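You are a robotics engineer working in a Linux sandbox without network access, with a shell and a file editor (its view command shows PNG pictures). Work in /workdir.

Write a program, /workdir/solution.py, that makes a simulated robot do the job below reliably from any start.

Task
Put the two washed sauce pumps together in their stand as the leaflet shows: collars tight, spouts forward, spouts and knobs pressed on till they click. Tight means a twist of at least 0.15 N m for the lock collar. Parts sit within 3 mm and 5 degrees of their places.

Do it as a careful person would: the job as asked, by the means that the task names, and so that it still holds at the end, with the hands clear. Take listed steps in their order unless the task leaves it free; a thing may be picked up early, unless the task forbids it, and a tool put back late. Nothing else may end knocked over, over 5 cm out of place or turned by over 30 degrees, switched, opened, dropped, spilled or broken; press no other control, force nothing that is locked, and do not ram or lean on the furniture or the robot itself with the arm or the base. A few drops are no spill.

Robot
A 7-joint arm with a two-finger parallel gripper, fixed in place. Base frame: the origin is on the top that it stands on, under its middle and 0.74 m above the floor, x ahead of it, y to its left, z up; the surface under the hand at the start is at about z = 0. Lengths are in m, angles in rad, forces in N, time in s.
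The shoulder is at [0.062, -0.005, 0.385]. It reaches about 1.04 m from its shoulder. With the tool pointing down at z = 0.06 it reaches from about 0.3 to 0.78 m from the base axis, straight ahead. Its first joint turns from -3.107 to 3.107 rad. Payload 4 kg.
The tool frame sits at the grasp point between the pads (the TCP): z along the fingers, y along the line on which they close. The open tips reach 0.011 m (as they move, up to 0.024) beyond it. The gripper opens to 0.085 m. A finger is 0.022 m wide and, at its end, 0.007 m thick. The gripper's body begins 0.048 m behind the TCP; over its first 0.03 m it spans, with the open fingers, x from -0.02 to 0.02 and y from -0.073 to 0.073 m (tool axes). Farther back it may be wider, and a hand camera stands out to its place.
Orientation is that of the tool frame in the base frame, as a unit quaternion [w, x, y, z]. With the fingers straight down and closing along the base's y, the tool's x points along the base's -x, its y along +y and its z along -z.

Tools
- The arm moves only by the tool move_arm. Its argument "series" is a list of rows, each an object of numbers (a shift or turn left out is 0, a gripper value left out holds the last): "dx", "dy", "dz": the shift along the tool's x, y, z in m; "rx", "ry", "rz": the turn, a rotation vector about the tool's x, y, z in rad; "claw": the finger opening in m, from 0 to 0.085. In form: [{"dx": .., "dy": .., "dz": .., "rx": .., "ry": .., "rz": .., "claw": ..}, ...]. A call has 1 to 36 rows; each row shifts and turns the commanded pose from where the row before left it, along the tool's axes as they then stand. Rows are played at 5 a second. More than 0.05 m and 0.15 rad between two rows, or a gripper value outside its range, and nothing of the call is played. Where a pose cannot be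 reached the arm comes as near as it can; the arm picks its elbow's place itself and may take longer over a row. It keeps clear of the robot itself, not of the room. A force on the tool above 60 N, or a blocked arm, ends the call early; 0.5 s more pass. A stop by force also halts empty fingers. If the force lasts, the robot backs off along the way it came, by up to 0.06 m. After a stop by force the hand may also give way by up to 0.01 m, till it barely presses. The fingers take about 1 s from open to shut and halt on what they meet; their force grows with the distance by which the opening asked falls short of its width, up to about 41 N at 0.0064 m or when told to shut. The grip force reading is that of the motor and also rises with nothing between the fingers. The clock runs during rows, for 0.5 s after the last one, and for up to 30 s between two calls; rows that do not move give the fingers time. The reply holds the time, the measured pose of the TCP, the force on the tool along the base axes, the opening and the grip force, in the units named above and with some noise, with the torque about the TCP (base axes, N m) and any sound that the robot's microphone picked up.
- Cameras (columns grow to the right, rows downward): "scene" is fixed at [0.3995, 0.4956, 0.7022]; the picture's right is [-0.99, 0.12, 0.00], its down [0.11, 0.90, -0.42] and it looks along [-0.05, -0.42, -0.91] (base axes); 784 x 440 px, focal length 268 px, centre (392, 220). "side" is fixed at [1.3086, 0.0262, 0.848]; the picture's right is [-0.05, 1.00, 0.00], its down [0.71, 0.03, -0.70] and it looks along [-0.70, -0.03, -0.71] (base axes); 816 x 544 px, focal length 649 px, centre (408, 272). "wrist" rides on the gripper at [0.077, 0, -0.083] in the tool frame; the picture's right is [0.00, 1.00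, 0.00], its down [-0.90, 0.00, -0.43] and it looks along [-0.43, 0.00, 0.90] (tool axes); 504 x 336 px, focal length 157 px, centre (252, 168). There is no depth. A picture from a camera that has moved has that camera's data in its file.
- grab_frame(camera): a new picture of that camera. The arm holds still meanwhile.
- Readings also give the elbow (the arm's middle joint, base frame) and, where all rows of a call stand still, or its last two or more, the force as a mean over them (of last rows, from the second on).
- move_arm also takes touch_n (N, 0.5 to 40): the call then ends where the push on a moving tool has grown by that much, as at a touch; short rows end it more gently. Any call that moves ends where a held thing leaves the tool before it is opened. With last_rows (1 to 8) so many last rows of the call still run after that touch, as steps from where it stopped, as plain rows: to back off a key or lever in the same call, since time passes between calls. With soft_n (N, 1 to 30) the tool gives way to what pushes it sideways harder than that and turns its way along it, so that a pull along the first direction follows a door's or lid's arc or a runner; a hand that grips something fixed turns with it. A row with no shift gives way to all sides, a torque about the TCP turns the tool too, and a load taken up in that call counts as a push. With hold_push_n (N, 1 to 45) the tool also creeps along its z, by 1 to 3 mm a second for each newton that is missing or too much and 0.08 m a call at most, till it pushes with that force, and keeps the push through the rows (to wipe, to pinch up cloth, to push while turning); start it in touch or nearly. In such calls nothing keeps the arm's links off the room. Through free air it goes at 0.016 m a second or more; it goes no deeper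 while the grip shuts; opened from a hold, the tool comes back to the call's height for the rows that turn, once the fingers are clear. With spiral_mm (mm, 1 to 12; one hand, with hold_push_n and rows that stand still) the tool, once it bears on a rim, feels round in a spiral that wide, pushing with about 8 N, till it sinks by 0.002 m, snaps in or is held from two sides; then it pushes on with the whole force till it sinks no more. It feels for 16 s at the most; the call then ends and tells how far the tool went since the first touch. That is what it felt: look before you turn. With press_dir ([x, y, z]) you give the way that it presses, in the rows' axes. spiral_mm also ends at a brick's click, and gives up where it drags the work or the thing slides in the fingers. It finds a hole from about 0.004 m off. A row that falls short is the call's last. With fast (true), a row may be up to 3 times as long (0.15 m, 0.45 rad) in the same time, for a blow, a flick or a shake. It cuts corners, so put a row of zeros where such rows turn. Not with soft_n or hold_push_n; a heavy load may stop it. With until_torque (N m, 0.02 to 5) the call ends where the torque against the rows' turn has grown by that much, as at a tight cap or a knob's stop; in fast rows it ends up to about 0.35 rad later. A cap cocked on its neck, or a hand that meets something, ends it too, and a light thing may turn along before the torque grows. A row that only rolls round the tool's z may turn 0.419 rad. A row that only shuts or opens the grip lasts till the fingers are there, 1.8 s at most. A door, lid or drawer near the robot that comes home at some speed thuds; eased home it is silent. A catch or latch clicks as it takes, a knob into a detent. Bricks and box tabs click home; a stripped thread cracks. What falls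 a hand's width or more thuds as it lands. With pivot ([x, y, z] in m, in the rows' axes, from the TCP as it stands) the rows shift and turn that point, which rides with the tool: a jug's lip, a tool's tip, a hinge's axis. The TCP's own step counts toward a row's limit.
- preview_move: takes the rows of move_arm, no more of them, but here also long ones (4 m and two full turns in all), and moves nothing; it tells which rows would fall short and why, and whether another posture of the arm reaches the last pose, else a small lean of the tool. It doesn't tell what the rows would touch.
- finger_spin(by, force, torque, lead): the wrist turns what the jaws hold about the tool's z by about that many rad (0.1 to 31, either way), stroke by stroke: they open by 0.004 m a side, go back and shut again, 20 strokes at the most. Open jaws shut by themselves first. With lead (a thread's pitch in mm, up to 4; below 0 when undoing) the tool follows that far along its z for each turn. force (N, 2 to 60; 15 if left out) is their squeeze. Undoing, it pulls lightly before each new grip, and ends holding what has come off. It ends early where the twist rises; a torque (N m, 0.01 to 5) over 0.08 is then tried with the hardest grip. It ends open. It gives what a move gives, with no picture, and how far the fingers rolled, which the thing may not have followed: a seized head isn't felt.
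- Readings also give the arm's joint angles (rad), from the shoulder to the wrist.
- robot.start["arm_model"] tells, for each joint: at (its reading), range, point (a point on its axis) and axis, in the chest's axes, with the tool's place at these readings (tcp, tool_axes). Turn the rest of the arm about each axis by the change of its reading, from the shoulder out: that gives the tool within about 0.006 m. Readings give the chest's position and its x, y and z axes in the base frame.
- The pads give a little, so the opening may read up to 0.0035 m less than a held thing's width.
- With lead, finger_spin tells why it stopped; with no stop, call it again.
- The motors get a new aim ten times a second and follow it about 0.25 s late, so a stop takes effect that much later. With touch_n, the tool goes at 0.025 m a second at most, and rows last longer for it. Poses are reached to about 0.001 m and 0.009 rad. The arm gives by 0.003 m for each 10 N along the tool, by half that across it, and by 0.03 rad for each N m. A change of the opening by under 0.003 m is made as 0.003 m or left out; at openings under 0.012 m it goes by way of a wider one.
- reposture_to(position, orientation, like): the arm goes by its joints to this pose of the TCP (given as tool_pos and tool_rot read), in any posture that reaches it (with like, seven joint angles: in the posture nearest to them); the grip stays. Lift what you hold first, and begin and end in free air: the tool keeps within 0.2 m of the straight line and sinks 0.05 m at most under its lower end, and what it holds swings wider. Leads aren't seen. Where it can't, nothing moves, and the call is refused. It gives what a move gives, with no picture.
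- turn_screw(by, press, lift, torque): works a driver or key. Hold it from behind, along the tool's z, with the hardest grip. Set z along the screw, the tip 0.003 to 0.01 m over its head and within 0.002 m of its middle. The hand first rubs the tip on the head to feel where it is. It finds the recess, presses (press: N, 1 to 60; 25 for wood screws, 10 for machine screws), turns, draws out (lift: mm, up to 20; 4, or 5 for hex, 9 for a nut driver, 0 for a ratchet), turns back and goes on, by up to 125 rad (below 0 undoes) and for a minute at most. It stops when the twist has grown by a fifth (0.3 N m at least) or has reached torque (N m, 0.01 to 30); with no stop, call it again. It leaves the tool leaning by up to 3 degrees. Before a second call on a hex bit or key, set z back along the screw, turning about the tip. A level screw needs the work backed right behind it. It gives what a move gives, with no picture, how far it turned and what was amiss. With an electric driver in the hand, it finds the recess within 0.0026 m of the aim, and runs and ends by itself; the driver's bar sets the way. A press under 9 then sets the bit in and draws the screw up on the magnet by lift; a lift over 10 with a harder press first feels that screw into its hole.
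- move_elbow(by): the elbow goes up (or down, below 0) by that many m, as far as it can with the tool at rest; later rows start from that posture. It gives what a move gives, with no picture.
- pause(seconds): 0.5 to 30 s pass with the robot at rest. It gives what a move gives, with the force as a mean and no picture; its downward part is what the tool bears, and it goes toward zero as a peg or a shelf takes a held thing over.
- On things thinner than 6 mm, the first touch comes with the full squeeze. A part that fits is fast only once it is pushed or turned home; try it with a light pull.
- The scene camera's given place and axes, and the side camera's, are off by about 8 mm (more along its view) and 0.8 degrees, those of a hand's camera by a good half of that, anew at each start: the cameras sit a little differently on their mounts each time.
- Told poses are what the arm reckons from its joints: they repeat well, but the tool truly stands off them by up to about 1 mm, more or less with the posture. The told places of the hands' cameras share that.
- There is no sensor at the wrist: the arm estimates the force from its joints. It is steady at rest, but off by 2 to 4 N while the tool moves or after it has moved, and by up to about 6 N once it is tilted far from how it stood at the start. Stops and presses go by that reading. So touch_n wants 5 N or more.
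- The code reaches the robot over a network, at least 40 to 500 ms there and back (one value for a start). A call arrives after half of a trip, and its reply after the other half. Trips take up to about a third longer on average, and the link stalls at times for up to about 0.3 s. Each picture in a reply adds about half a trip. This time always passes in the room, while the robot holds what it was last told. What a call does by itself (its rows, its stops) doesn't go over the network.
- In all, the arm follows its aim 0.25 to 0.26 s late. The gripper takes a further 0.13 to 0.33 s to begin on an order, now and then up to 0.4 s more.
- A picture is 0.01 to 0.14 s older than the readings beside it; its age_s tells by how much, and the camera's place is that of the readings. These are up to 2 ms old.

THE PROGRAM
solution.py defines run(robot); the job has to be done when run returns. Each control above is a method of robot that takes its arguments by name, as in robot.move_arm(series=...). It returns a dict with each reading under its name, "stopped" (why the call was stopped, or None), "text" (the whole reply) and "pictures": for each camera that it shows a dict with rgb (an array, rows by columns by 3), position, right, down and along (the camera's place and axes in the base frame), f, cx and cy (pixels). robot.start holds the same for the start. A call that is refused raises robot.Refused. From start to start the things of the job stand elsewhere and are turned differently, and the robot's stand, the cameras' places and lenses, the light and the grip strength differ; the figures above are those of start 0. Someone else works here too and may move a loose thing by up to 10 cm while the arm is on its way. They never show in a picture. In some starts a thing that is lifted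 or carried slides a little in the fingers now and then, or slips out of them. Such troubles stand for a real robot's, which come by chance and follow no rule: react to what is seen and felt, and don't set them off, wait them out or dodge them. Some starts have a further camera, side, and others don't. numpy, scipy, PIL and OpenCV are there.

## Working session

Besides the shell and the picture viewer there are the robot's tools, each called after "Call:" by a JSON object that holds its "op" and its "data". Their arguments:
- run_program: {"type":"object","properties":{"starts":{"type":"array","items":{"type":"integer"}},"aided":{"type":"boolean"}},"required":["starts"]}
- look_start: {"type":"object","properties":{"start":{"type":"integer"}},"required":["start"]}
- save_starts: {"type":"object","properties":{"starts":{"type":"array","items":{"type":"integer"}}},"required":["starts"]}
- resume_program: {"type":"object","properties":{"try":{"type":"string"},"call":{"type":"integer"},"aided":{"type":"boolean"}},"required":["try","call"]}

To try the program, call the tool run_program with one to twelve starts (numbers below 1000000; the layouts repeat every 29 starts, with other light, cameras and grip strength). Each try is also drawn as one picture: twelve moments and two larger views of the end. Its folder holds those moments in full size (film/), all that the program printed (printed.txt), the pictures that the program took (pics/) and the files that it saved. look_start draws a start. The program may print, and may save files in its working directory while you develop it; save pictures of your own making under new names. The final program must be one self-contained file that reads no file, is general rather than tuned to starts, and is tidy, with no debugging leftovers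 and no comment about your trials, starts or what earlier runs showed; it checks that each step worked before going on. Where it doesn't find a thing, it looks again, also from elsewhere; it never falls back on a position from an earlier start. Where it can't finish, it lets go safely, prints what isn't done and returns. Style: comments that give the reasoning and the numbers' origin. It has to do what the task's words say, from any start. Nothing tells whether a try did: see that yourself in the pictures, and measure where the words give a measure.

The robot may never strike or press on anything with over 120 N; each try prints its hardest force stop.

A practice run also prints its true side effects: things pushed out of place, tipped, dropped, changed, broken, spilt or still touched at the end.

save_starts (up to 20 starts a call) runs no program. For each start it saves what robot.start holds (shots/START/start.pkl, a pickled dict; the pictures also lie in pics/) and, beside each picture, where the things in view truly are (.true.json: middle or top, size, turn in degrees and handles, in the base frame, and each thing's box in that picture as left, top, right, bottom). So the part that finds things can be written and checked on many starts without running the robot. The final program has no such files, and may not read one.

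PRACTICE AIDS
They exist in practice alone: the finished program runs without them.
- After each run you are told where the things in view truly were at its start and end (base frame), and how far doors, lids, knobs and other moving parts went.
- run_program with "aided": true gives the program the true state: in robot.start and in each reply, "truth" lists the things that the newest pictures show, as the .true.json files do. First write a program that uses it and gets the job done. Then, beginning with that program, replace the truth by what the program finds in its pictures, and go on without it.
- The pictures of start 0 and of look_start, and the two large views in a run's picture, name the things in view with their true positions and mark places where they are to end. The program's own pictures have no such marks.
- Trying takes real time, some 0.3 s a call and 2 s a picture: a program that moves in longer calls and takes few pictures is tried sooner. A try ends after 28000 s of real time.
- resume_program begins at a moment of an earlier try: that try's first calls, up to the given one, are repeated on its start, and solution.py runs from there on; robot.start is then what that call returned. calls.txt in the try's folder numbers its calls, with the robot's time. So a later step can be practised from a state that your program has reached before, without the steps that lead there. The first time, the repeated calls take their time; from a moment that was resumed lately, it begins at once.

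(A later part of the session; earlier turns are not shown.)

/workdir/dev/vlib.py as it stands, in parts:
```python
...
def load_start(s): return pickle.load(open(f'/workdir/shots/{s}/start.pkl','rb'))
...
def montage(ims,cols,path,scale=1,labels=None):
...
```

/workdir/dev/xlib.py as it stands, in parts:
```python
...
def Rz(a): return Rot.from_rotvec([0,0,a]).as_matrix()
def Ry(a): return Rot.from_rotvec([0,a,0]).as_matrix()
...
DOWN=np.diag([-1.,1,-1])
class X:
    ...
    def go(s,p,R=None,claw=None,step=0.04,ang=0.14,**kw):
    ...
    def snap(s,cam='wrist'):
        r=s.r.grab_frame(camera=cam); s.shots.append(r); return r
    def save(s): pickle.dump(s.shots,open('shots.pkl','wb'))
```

```bash
cd /workdir; cat >> dev/xlib.py <<'EOF'
CAMP=np.array([0.077,0,-0.083]); _a=np.arcsin(0.4287)
CAMR=np.array([[0,1,0],[-np.cos(_a),0,-np.sin(_a)],[-np.sin(_a),0,np.cos(_a)]]).T
def toolR(yaw,pitch=0):
    # yaw: direction of -x tool; pitch>0 swings the fingers toward -x tool (away from camera)
    return Rz(yaw)@DOWN@Ry(-pitch)
def look(target,dist,yaw,pitch=0,below=0.0):
    R=toolR(yaw,pitch); d=R@CAMR@np.array([0,np.sin(below),np.cos(below)])
    return np.array(target)-dist*d-R@CAMP,R
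EOF
cat > solution.py <<'EOF'
import sys,os,time
sys.path.insert(0,'/workdir/dev')
from xlib import *
d=np.radians
def run(robot):
    x=X(robot)
    def view(t,dist,yaw,pitch=0,below=-0.25,via=True):
        p,R=look(t,dist,d(yaw),d(pitch),below)
        if via:
            h=max(p[2],x.p[2],0.2)
            x.go([x.p[0],x.p[1],h]); x.go([p[0],p[1],h],R)
        r=x.go(p,R); r=robot.pause(seconds=0.5)
        print(len(x.shots),np.round(p,3),np.round(np.array(r['tool_pos'])-p,4),r['joint angles'],r['force'],r['stopped'])
        s=x.snap(); s['state']=r
    # stand
    for yaw in (45,135,225,135):
        view([0.505,-0.015,0.02],0.22,yaw,0,-0.3,via=False if yaw!=45 else True)
    x.go([0.5,0.0,0.3],toolR(d(180)))
    view([0.27,-0.24,0.15],0.27,225,20,-0.3)
    view([0.23,-0.16,0.17],0.22,225,20,-0.3)
    view([0.35,-0.28,0.17],0.22,225,20,-0.3)
    view([0.29,-0.13,0.08],0.24,225,10,-0.3)
    x.snap('side'); x.snap('scene')
    x.go([0.5,0.0,0.3],toolR(d(135)))
    # cover on the table
    for yaw,pi in ((55,0),(0,25),(-35,30),(-70,20)):
        view([0.737,-0.382,0.07],0.19,yaw,pi,-0.4)
    x.snap('side')
    # plungers, spout, collars
    x.go([0.5,0.1,0.3],toolR(0))
    for yaw,pi in ((45,-20),(135,0),(180,10),(225,20)):
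        view([0.30,0.06,0.07],0.19,yaw,pi,-0.4)
    for yaw,pi in ((225,20),(135,0),(45,-15)):
        view([0.34,0.16,0.02],0.16,yaw,pi,-0.4)
    for yaw,pi in ((45,-15),(45,20),(135,20),(200,20)):
        view([0.216,0.324,0.015],0.14,yaw,pi,-0.3)
    x.snap('side')
    x.save()
EOF
```

```text
(no output)
```

Call:
{"op": "run_program", "data": {"starts": [4], "aided": true}}

```text
start 4: the program ran to its end; ended at 183 s after 116 calls; force stops 0; side effects: none; picture: runs/004_start4/film.png
truly, at the start (base frame, m): sauce jar middle [0.726, -0.152, 0.062], turned 34.0 degrees; pump cover middle [0.737, -0.382, 0.055], turned -35.0 degrees; pump plunger middle [0.327, 0.012, 0.077], turned -45.0 degrees; portion ring middle [0.544, 0.132, 0.008], turned 109.0 degrees; outlet valve middle [0.358, 0.338, 0.007], turned 45.0 degrees; sauce jar middle [0.67, -0.012, 0.059], turned 26.0 degrees; pump cover middle [0.576, -0.212, 0.063], turned 130.0 degrees; valve ball middle [0.463, 0.156, 0.017], turned -51.0 degrees; pump plunger middle [0.286, 0.054, 0.077], turned -45.0 degrees; portion ring middle [0.216, 0.132, 0.016], turned 111.0 degrees; outlet valve middle [0.563, 0.069, 0.011], turned 93.0 degrees; lock collar middle [0.384, 0.182, 0.017], turned -45.0 degrees; ketchup knob middle [0.295, 0.18, 0.021], turned -41.0 degrees; sauce spout middle [0.249, 0.098, 0.04], turned 135.0 degrees; lock collar middle [0.329, 0.135, 0.017], turned -45.0 degrees; mustard knob middle [0.384, 0.087, 0.021], turned -45.0 degrees
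truly, at the end (base frame, m): sauce jar middle [0.723, -0.149, 0.062], turned 34.0 degrees; pump cover middle [0.737, -0.382, 0.055], turned -35.0 degrees; pump plunger middle [0.327, 0.012, 0.077], turned -45.0 degrees; portion ring middle [0.544, 0.132, 0.008], turned 109.0 degrees; outlet valve middle [0.358, 0.338, 0.007], turned 45.0 degrees; sauce jar middle [0.664, -0.01, 0.059], turned 24.0 degrees; pump cover middle [0.575, -0.212, 0.063], turned 131.0 degrees; valve ball middle [0.463, 0.156, 0.017], turned -51.0 degrees; pump plunger middle [0.286, 0.054, 0.077], turned -45.0 degrees; portion ring middle [0.216, 0.132, 0.016], turned 111.0 degrees; outlet valve middle [0.563, 0.069, 0.011], turned 93.0 degrees; lock collar middle [0.384, 0.182, 0.017], turned -45.0 degrees; ketchup knob middle [0.295, 0.18, 0.021], turned -41.0 degrees; sauce spout middle [0.249, 0.098, 0.04], turned 135.0 degrees; lock collar middle [0.329, 0.135, 0.017], turned -45.0 degrees; mustard knob middle [0.384, 0.087, 0.021], turned -45.0 degrees
 3.063] [-0.2, 1.7, 1.0] None
3 [0.473 0.017 0.155] [ 0.0697 -0.062   0.    ] [-0.75, 1.492, -1.688, 1.676, 1.48, 1.681, 1.682] [-0.2, 0.8, 0.0] None
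4 [ 0.289 -0.221  0.336] [ 0.3552  0.4273 -0.0005] [-0.202, 1.426, -2.143, 1.229, 1.642, 1.843, 3.061] [0.7, 1.3, 3.4] None
5 [ 0.232 -0.158  0.312] [ 0.4119  0.3622 -0.0006] [-0.236, 1.443, -2.077, 1.272, 1.614, 1.777, 3.049] [0.5, 0.6, 2.8] None
6 [ 0.352 -0.278  0.312] [0.1531 0.5796 0.001 ] [-0.124, 1.367, -2.007, 1.634, 1.499, 1.716, 2.545] [0.3, 0.5, 3.9] None
7 [ 0.279 -0.141  0.24 ] [0.3197 0.3188 0.0008] [-0.302, 1.407, -1.808, 1.407, 1.457, 1.684, 2.964] [-0.5, 0.6, 2.7] None
10 [ 0.776 -0.326  0.177] [-0.7014  0.5971  0.0138] [0.84, 0.483, -0.84, 2.327, 0.613, 0.585, -1.018] [-1.5, 0.2, 2.2] None
11 [ 0.754 -0.382  0.196] [-0.666   0.7133  0.0125] [0.606, 0.703, -0.787, 1.979, 0.08, 0.848, -1.197] [-1.2, -0.3, 0.9] None
12 [ 0.742 -0.386  0.197] [-0.6432  0.7224  0.0117] [0.407, 0.644, -0.792, 2.182, -0.188, 0.534, -1.377] [-0.4, -0.2, 2.4] None
13 [ 0.747 -0.408  0.194] [-0.6562  0.7668  0.0112] [0.876, 0.408, -0.463, 2.314, -0.38, 0.253, -1.979] [-0.2, -0.2, 0.5] None
15 [0.372 0.132 0.147] [ 0.1829 -0.2389  0.008 ] [-0.749, 0.831, -0.553, 1.712, 0.152, 0.616, 1.208] [-0.3, 0.7, 2.0] None
16 [0.251 0.109 0.177] [ 0.4185 -0.1713  0.0039] [-0.387, 1.058, -0.719, 1.08, 0.672, 1.248, 2.248] [-1.7, -0.1, 1.8] None
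17 [0.251 0.06  0.187] [ 0.4101 -0.074   0.0028] [-0.473, 0.991, -0.897, 1.377, 0.873, 1.021, 2.761] [-2.6, 1.7, 3.3] None
18 [0.28  0.04  0.194] [ 0.3584 -0.0444  0.0035] [-0.693, 1.539, -1.847, 1.494, 1.562, 1.587, 3.061] [-1.1, 1.3, 2.0] None
19 [0.312 0.132 0.116] [ 0.3201 -0.1482  0.0089] [-0.733, 1.679, -1.803, 1.576, 1.709, 1.539, 3.044] [-0.3, -1.1, 11.5] None
20 [0.29  0.21  0.097] [ 0.3619 -0.3015  0.0239] [-0.613, 1.504, -1.557, 1.164, 1.504, 1.627, 1.738] [3.8, 1.5, 28.4] None
21 [0.402 0.222 0.076] [ 0.1299 -0.3212  0.0145] [-1.007, 1.501, -1.484, 1.798, 1.513, 1.297, -0.063] [-1.5, 1.4, 3.7] None
22 [0.265 0.373 0.054] [ 0.394  -0.6337  0.0182] [-0.901, 1.587, -1.525, 1.005, 1.431, 1.401, 0.625] [2.1, 0.3, 12.4] None
23 [0.24  0.348 0.087] [ 0.4492 -0.5793  0.0077] [-0.339, 1.545, -1.232, 0.276, 1.456, 1.744, 0.813] [-2.2, 0.3, 0.7] None
24 [0.192 0.348 0.087] [ 0.5471 -0.5831  0.009 ] [-0.695, 1.475, -1.339, 1.084, 1.689, 1.279, 1.859] [-1.1, 2.5, 1.8] None
25 [0.183 0.312 0.087] [ 0.5638 -0.5147  0.0101] [-0.82, 1.642, -1.67, 1.105, 1.689, 1.257, 3.033] [-1.6, 0.7, 3.9] None
```

```bash
cd /workdir; head -4 runs/004_start4/printed.txt; python3 - <<'EOF'
import sys; sys.path.insert(0,'dev')
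from vlib import *
S=pickle.load(open('runs/004_start4/shots.pkl','rb'))
print(S[2]['state']['text'])
for s in (0,4,23):
    m=load_start(s)['arm_model']; print(m)
EOF
```

```text
0 [0.537 0.017 0.155] [-0.0009  0.0008 -0.0004] [-0.62, 1.185, -1.307, 1.705, 1.21, 1.281, 2.946] [0.0, -0.3, 1.2] None
1 [0.473 0.017 0.155] [ 0.053   0.0009 -0.0003] [-0.6, 1.66, -1.899, 1.745, 1.604, 1.908, 3.063] [-0.1, 1.7, 1.1] None
2 [ 0.473 -0.047  0.155] [ 0.053   0.0655 -0.0002] [-0.6, 1.66, -1.899, 1.745, 1.604, 1.908, 3.063] [-0.2, 1.7, 1.0] None
3 [0.473 0.017 0.155] [ 0.0697 -0.062   0.    ] [-0.75, 1.492, -1.688, 1.676, 1.48, 1.681, 1.682] [-0.2, 0.8, 0.0] None
t: 16.9
tool_pos: [0.5257, 0.0182, 0.1546]
tool_rot: [0.002, -0.5, 0.866, 0.001]
force: [-0.2, 1.7, 1.0]
mean force: [-0.17, 1.66, 0.92]
torque: [-0.27, 0.18, 0.04]
gripper_width: 0.0853
gripper_force: 0.0
joint angles: [-0.6, 1.66, -1.899, 1.745, 1.604, 1.908, 3.063]
elbow: [0.3989, -0.2481, 0.3541]
chest position: [-0.0, -0.0002, 0.3849]
chest axes: [[1.0, 0.0, 0.0], [0.0, 1.0, 0.0], [0.0, 0.0, 1.0]]
{'at': [0.42272, 0.66113, 0.87965, 1.58022, -0.54175, 1.16029, -2.56755], 'range': [[-3.05433, 3.05433], [-2.19911, 2.19911], [-3.05433, 3.05433], [0.03491, 2.53073], [-3.05433, 3.05433], [-2.04204, 2.04204], [-3.05433, 3.05433]], 'point': [[0.06, 0.0, -0.1283], [0.0622, -0.0049, 0.0], [0.1826, 0.0423, 0.1661], [0.3023, 0.1006, 0.3291], [0.4646, 0.0019, 0.243], [0.5462, -0.0507, 0.2008], [0.5463, -0.0507, 0.0333]], 'axis': [[0.0, 0.0, 1.0], [-0.4102, 0.912, 0.0], [-0.5599, -0.2519, -0.7894], [0.2931, 0.8308, -0.473], [-0.7697, 0.4986, 0.3988], [0.5436, 0.8393, -0.0002], [-0.0002, 0.0004, 1.0]], 'slides': [False, False, False, False, False, False, False], 'tcp': [0.5463, -0.0507, -0.1087], 'tool_axes': [[-1.0, 0.0007, -0.0002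], [0.0007, 1.0, -0.0004], [0.0002, -0.0004, -1.0]]}
{'at': [0.69953, 0.41905, -0.15917, 1.77814, 0.07854, 0.95208, 2.25008], 'range': [[-3.05433, 3.05433], [-2.19911, 2.19911], [-3.05433, 3.05433], [0.03491, 2.53073], [-3.05433, 3.05433], [-2.04204, 2.04204], [-3.05433, 3.05433]], 'point': [[0.06, 0.0, -0.1283], [0.0635, -0.0041, 0.0], [0.1331, 0.0461, 0.1922], [0.1938, 0.1054, 0.3848], [0.2956, 0.2416, 0.2641], [0.3497, 0.3088, 0.2026], [0.3493, 0.3088, 0.0351]], 'axis': [[0.0, 0.0, 1.0], [-0.6439, 0.7651, 0.0], [-0.3113, -0.2619, -0.9135], [-0.7465, 0.6622, 0.0645], [-0.5114, -0.6331, 0.5811], [-0.7776, 0.6288, 0.0007], [0.0013, 0.0006, 1.0]], 'slides': [False, False, False, False, False, False, False], 'tcp': [0.3491, 0.3087, -0.1069], 'tool_axes': [[-1.0, 0.0007, 0.0013], [0.0007, 1.0, -0.0006], [-0.0013, -0.0006, -1.0]]}
{'at': [-0.52901, 0.74787, -1.02678, 1.53572, 0.66288, 1.23552, 2.5391], 'range': [[-3.05433, 3.05433], [-2.19911, 2.19911], [-3.05433, 3.05433], [0.03491, 2.53073], [-3.05433, 3.05433], [-2.04204, 2.04204], [-3.05433, 3.05433]], 'point': [[0.06, 0.0, -0.1283], [0.0573, -0.0046, 0.0], [0.1776, -0.0824, 0.1543], [0.2993, -0.1497, 0.3122], [0.46, -0.0334, 0.248], [0.5425, 0.0234, 0.2134], [0.5428, 0.0239, 0.046]], 'axis': [[0.0, 0.0, 1.0], [0.5047, 0.8633, 0.0], [-0.5871, 0.3433, -0.7331], [-0.2803, 0.7634, 0.5819], [-0.7796, -0.5348, 0.326], [-0.5656, 0.8247, 0.0002], [-0.0025, -0.002, 1.0]], 'slides': [False, False, False, False, False, False, False], 'tcp': [0.5432, 0.0242, -0.0961], 'tool_axes': [[-1.0, 0.0013, -0.0025], [0.0013, 1.0, 0.002], [0.0025, 0.002, -1.0]]}
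```

```bash
cd /workdir; cat > dev/xlib.py <<'EOF'
import numpy as np, time, pickle, os
from scipy.spatial.transform import Rotation as Rot
d=np.radians
def q2R(q): return Rot.from_quat([q[1],q[2],q[3],q[0]]).as_matrix()
def R2q(R):
    q=Rot.from_matrix(R).as_quat(); return [float(q[3]),float(q[0]),float(q[1]),float(q[2])]
def rot(v): return Rot.from_rotvec(v).as_matrix()
def rvec(R): return Rot.from_matrix(R).as_rotvec()
def Rz(a): return rot([0,0,a])
def Ry(a): return rot([0,a,0])
def Rx(a): return rot([a,0,0])
DOWN=np.diag([-1.,1,-1])
CAMP=np.array([0.077,0,-0.083]); _a=np.arcsin(0.4287)
CAMR=np.array([[0,1,0],[-np.cos(_a),0,-np.sin(_a)],[-np.sin(_a),0,np.cos(_a)]]).T
def toolR(yaw,pitch=0): return Rz(yaw)@DOWN@Ry(-pitch)
def look(target,dist,yaw,pitch=0,below=0.0):
    R=toolR(yaw,pitch); dd=R@CAMR@np.array([0,np.sin(below),np.cos(below)])
    return np.array(target)-dist*dd-R@CAMP,R
def chart(p,R):
    w=p-0.3095*R[:,2]; az=np.arctan2(w[1],w[0]-0.06)
    Q=Rz(-az)@R; ax=np.cross([0,0,-1],Q[:,2]); n=np.linalg.norm(ax)
    t=ax*(np.arctan2(n,-Q[2,2])/n if n>1e-9 else 0)
    Y=rot(-t)@Q@DOWN.T
    return np.array([np.hypot(w[0]-0.06,w[1]),az,p[2],np.arctan2(Y[1,0],Y[0,0])%(2*np.pi),t[0],t[1]])
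def unchart(c):
    R=Rz(c[1])@rot([c[4],c[5],0])@Rz(c[3])@DOWN
    p=np.array([0.06+c[0]*np.cos(c[1]),c[0]*np.sin(c[1]),0])+0.3095*R[:,2]; p[2]=c[2]
    return p,R
class X:
    def __init__(s,robot):
        s.r=robot; s.shots=[]; s.log=[]; s.upd(robot.start)
    def upd(s,r):
        s.last=r; s.p=np.array(r['tool_pos']); s.R=q2R(r['tool_rot']); s.log.append({k:v for k,v in r.items() if k!='pictures'}); return r
    def path(s,P,claw=None,**kw):
        while P:
            rows=[]; p,R=s.p,s.R
            for p2,R2 in P[:36]:
                row=dict(zip(('dx','dy','dz','rx','ry','rz'),map(float,np.r_[R.T@(p2-p),rvec(R.T@R2)])))
                if claw is not None: row['claw']=claw
                rows.append(row); p,R=p2,R2
            s.upd(s.r.move_arm(series=rows,**kw)); P=P[36:]
            if s.last['stopped']: break
        return s.last
    def go(s,p,R=None,claw=None,step=0.04,ang=0.13,**kw):
        p=np.array(p,float); R=s.R if R is None else R
        rv=rvec(s.R.T@R); n=max(1,int(np.ceil(max(np.linalg.norm(p-s.p)/step,np.linalg.norm(rv)/ang))))
        return s.path([(s.p+(p-s.p)*k/n,s.R@rot(rv*k/n)) for k in range(1,n+1)],claw,**kw)
    def swing(s,p,R,claw=None,**kw):
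        a,b=chart(s.p,s.R),chart(np.array(p,float),R)
        q7=s.last['joint angles'][6]
        a[3]+=2*np.pi*np.round((q7+np.pi-a[3])/(2*np.pi))
        n=1
        while True:
            P=[unchart(a+(b-a)*k/n) for k in range(n+1)]
            m=max(max(np.linalg.norm(P[k+1][0]-P[k][0])/0.045,np.linalg.norm(rvec(P[k][1].T@P[k+1][1]))/0.135) for k in range(n))
            if m<=1 and (n>3 or np.abs(b-a).max()<0.5): break
            n=max(n+1,int(n*m))
        return s.path(P[1:],claw,**kw)
    def grip(s,w): return s.upd(s.r.move_arm(series=[dict(claw=w)]))
    def snap(s,cam='wrist',tag=''):
        r=s.r.grab_frame(camera=cam); r['state']=s.log[-1]; r['tag']=tag; s.shots.append(r); return r
    def save(s): pickle.dump(s.shots,open('shots.pkl','wb')); pickle.dump(s.log,open('log.pkl','wb'))
    def show(s,tag=''):
        r=s.last; print(tag,r['t'],r['tool_pos'],'F',r['force'],'T',r['torque'],'w',r['gripper_width'],r['gripper_force'],r['stopped'],{k:v for k,v in r.items() if k not in ('stopped','text','t','tool_pos','tool_rot','force','torque','gripper_width','gripper_force','joint angles','elbow','chest position','chest axes','truth','pictures',"joints allow a turn about the tool's z of",'arm_model')})
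EOF
cat > solution.py <<'EOF'
import sys,os,time
sys.path.insert(0,'/workdir/dev')
from xlib import *
def run(robot):
    x=X(robot)
    def view(t,dist,yaw,pitch=0,below=-0.25,via=True):
        p,R=look(t,dist,d(yaw),d(pitch),below)
        if via:
            h=max(p[2],x.p[2],0.2)
            if h>x.p[2]+0.005: x.go([x.p[0],x.p[1],h])
            x.swing([p[0],p[1],h],R)
        r=x.swing(p,R)
        print(len(x.shots),np.round(p,3),np.round(x.p-p,4),np.round(chart(p,R)[3],2),r['joint angles'],r['force'],r['stopped'])
        x.snap()
    for yaw in (45,135,225,300):
        view([0.505,-0.015,0.02],0.22,yaw,0,-0.3)
    x.go(x.p+[0,0,0.15])
    x.swing([0.45,-0.05,0.33],toolR(d(225)))
    view([0.27,-0.24,0.15],0.27,225,20,-0.3)
    view([0.23,-0.16,0.17],0.22,225,20,-0.3)
    view([0.35,-0.28,0.17],0.22,225,20,-0.3)
    view([0.29,-0.13,0.08],0.24,225,10,-0.3)
    x.go(x.p+[0,0,0.08])
    x.swing([0.6,-0.2,0.3],toolR(d(135)))
    for yaw,pi in ((55,0),(55,25),(100,-10),(145,-30),(190,-30),(235,25)):
        view([0.737,-0.382,0.07],0.19,yaw,pi,-0.4)
    x.go(x.p+[0,0,0.08])
    x.swing([0.5,0.1,0.3],toolR(d(135)))
    for yaw,pi in ((60,-20),(135,0),(180,10),(225,20)):
        view([0.30,0.06,0.08],0.19,yaw,pi,-0.4)
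    for yaw,pi in ((225,25),(135,0),(80,10)):
        view([0.34,0.16,0.02],0.16,yaw,pi,-0.4)
    for yaw,pi in ((90,0),(135,25),(200,25),(270,25)):
        view([0.216,0.324,0.015],0.14,yaw,pi,-0.3)
    view([0.358,0.338,0.007],0.13,135,0,-0.3)
    x.save()
EOF
```

```text
(no output)
```

Call:
{"op": "run_program", "data": {"starts": [4]}}

```text
start 4: the program ran to its end; ended at 178 s after 102 calls; force stops 0; side effects: none; picture: runs/005_start4/film.png
truly, at the start (base frame, m): sauce jar middle [0.726, -0.152, 0.062], turned 34.0 degrees; pump cover middle [0.737, -0.382, 0.055], turned -35.0 degrees; pump plunger middle [0.327, 0.012, 0.077], turned -45.0 degrees; portion ring middle [0.544, 0.132, 0.008], turned 109.0 degrees; outlet valve middle [0.358, 0.338, 0.007], turned 45.0 degrees; sauce jar middle [0.67, -0.012, 0.059], turned 26.0 degrees; pump cover middle [0.576, -0.212, 0.063], turned 130.0 degrees; valve ball middle [0.463, 0.156, 0.017], turned -51.0 degrees; pump plunger middle [0.286, 0.054, 0.077], turned -45.0 degrees; portion ring middle [0.216, 0.132, 0.016], turned 111.0 degrees; outlet valve middle [0.563, 0.069, 0.011], turned 93.0 degrees; lock collar middle [0.384, 0.182, 0.017], turned -45.0 degrees; ketchup knob middle [0.295, 0.18, 0.021], turned -41.0 degrees; sauce spout middle [0.249, 0.098, 0.04], turned 135.0 degrees; lock collar middle [0.329, 0.135, 0.017], turned -45.0 degrees; mustard knob middle [0.384, 0.087, 0.021], turned -45.0 degrees
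truly, at the end (base frame, m): sauce jar middle [0.726, -0.152, 0.062], turned 34.0 degrees; pump cover middle [0.737, -0.382, 0.055], turned -35.0 degrees; pump plunger middle [0.327, 0.012, 0.077], turned -45.0 degrees; portion ring middle [0.544, 0.132, 0.008], turned 109.0 degrees; outlet valve middle [0.358, 0.338, 0.007], turned 45.0 degrees; sauce jar middle [0.67, -0.012, 0.059], turned 26.0 degrees; pump cover middle [0.576, -0.212, 0.063], turned 130.0 degrees; valve ball middle [0.463, 0.156, 0.017], turned -51.0 degrees; pump plunger middle [0.286, 0.054, 0.077], turned -45.0 degrees; portion ring middle [0.216, 0.132, 0.016], turned 111.0 degrees; outlet valve middle [0.563, 0.069, 0.011], turned 93.0 degrees; lock collar middle [0.384, 0.182, 0.017], turned -45.0 degrees; ketchup knob middle [0.295, 0.18, 0.021], turned -41.0 degrees; sauce spout middle [0.249, 0.098, 0.04], turned 135.0 degrees; lock collar middle [0.329, 0.135, 0.017], turned -45.0 degrees; mustard knob middle [0.384, 0.087, 0.021], turned -45.0 degrees
187, 0.396, 0.435, 1.782, 0.209, 1.073, 1.278] [-3.1, 0.6, -1.0] None
7 [ 0.279 -0.141  0.24 ] [-0.0006  0.0003  0.0007] 4.31 [-0.091, 0.216, 0.351, 2.29, 0.131, 0.723, 1.121] [-0.6, 1.0, 1.4] None
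8 [ 0.776 -0.326  0.177] [-0.0663  0.0511  0.1122] 1.39 [-0.393, 1.257, 0.658, 0.023, -0.654, 1.859, -1.258] [-1.5, 0.4, 2.6] None
9 [ 0.747 -0.368  0.196] [-0.0343  0.0849  0.0833] 1.62 [-0.424, 1.267, 0.656, 0.038, -0.716, 1.829, -1.302] [-1.3, 0.3, 2.6] None
10 [ 0.722 -0.297  0.163] [0.0001 0.001  0.0008] 2.1 [-0.18, 1.234, 0.716, 0.627, -0.545, 1.304, -0.84] [-1.1, 0.9, 0.4] None
11 [ 0.644 -0.317  0.128] [-0.0002 -0.0001 -0.001 ] 2.99 [-0.335, 0.894, 0.209, 1.628, -0.527, 0.131, 0.316] [-1.3, 0.3, -0.5] None
12 [ 0.626 -0.402  0.128] [-0.0006 -0.0002 -0.0001] 4.12 [-0.93, 1.04, -0.246, 1.272, -0.414, 0.586, 1.323] [0.2, 1.3, 3.4] None
13 [ 0.727 -0.396  0.196] [-0.0476 -0.0044  0.0039] 4.47 [-0.517, 1.386, 0.14, 0.038, -0.003, 1.679, 1.236] [-2.2, 1.3, 0.4] None
14 [0.351 0.148 0.157] [-0.0001 -0.0004 -0.    ] 0.44 [1.091, 0.759, 0.719, 1.96, -0.347, 0.909, -2.285] [-2.2, -1.7, -0.2] None
15 [0.251 0.109 0.187] [-0.0001  0.0003  0.0007] 1.84 [0.78, 0.265, 0.323, 2.524, -0.225, 0.379, -1.047] [-1.5, 0.4, 1.6] None
16 [0.251 0.06  0.197] [-0.0009 -0.0001  0.    ] 2.9 [0.365, 0.288, 0.161, 2.428, -0.15, 0.604, -0.077] [-0.1, 0.5, 1.2] None
17 [0.28  0.04  0.204] [0.0002 0.0001 0.0002] 3.56 [0.408, 0.408, 0.051, 2.234, 0.168, 0.829, 0.29] [-2.8, 0.8, 0.1] None
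18 [0.318 0.138 0.119] [ 0.0005  0.0013 -0.0003] 3.35 [0.599, 0.768, 0.024, 1.957, 0.096, 0.845, 0.131] [-2.9, 0.4, -0.4] None
19 [0.29  0.21  0.097] [-0.0006 -0.0012  0.0002] 1.62 [0.843, 0.663, 0.141, 2.311, -0.433, 0.197, -1.096] [-1.3, 0.0, 1.3] None
20 [0.35  0.215 0.108] [-0.0003  0.0014  0.0002] 0.87 [0.616, 0.653, 0.129, 2.274, -1.127, 0.241, -1.161] [-1.7, 0.6, 3.5] None
21 [0.216 0.381 0.071] [0.0013 0.0005 0.    ] 0.39 [1.431, 0.833, 0.37, 1.993, -0.686, 0.438, -2.11] [-1.5, 1.4, 2.2] None
22 [0.196 0.344 0.089] [-0.0005 -0.0004 -0.0009] 1.52 [0.55, 0.843, -0.387, 2.208, -0.885, 0.194, -0.73] [-1.5, 0.3, 3.6] None
23 [0.189 0.314 0.089] [-0.0001 -0.0003 -0.0004] 2.53 [0.815, 0.874, -0.204, 1.887, -0.141, 0.752, -0.508] [-2.7, -0.5, 0.5] None
24 [0.216 0.296 0.089] [ 0.0002 -0.0004 -0.0006] 3.49 [1.021, 0.906, -0.298, 1.829, 0.466, 0.92, -0.065] [-3.2, 0.3, 1.0] None
25 [0.317 0.379 0.053] [ 0.0005  0.0002 -0.0002] 1.38 [1.054, 0.895, 0.124, 1.824, -0.229, 0.438, -1.552] [-1.6, -1.6, 2.2] None
```

```bash
cd /workdir; python3 - <<'EOF'
import sys; sys.path.insert(0,'dev')
from vlib import *
S=pickle.load(open('runs/005_start4/shots.pkl','rb'))
I=[s['pictures']['wrist']['rgb'] for s in S]
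montage([I[k] for k in (4,5,6,7)],2,'/tmp/a.jpg',2,[4,5,6,7])
montage([I[k] for k in (0,1,2,3,10,11,12,13,14)],3,'/tmp/b.jpg',1.3,(0,1,2,3,10,11,12,13,14))
montage([I[k] for k in (15,16,17,18,19,21,22,23,25)],3,'/tmp/c.jpg',1.3,(15,16,17,18,19,21,22,23,25))
EOF
```

```text
(no output)
```

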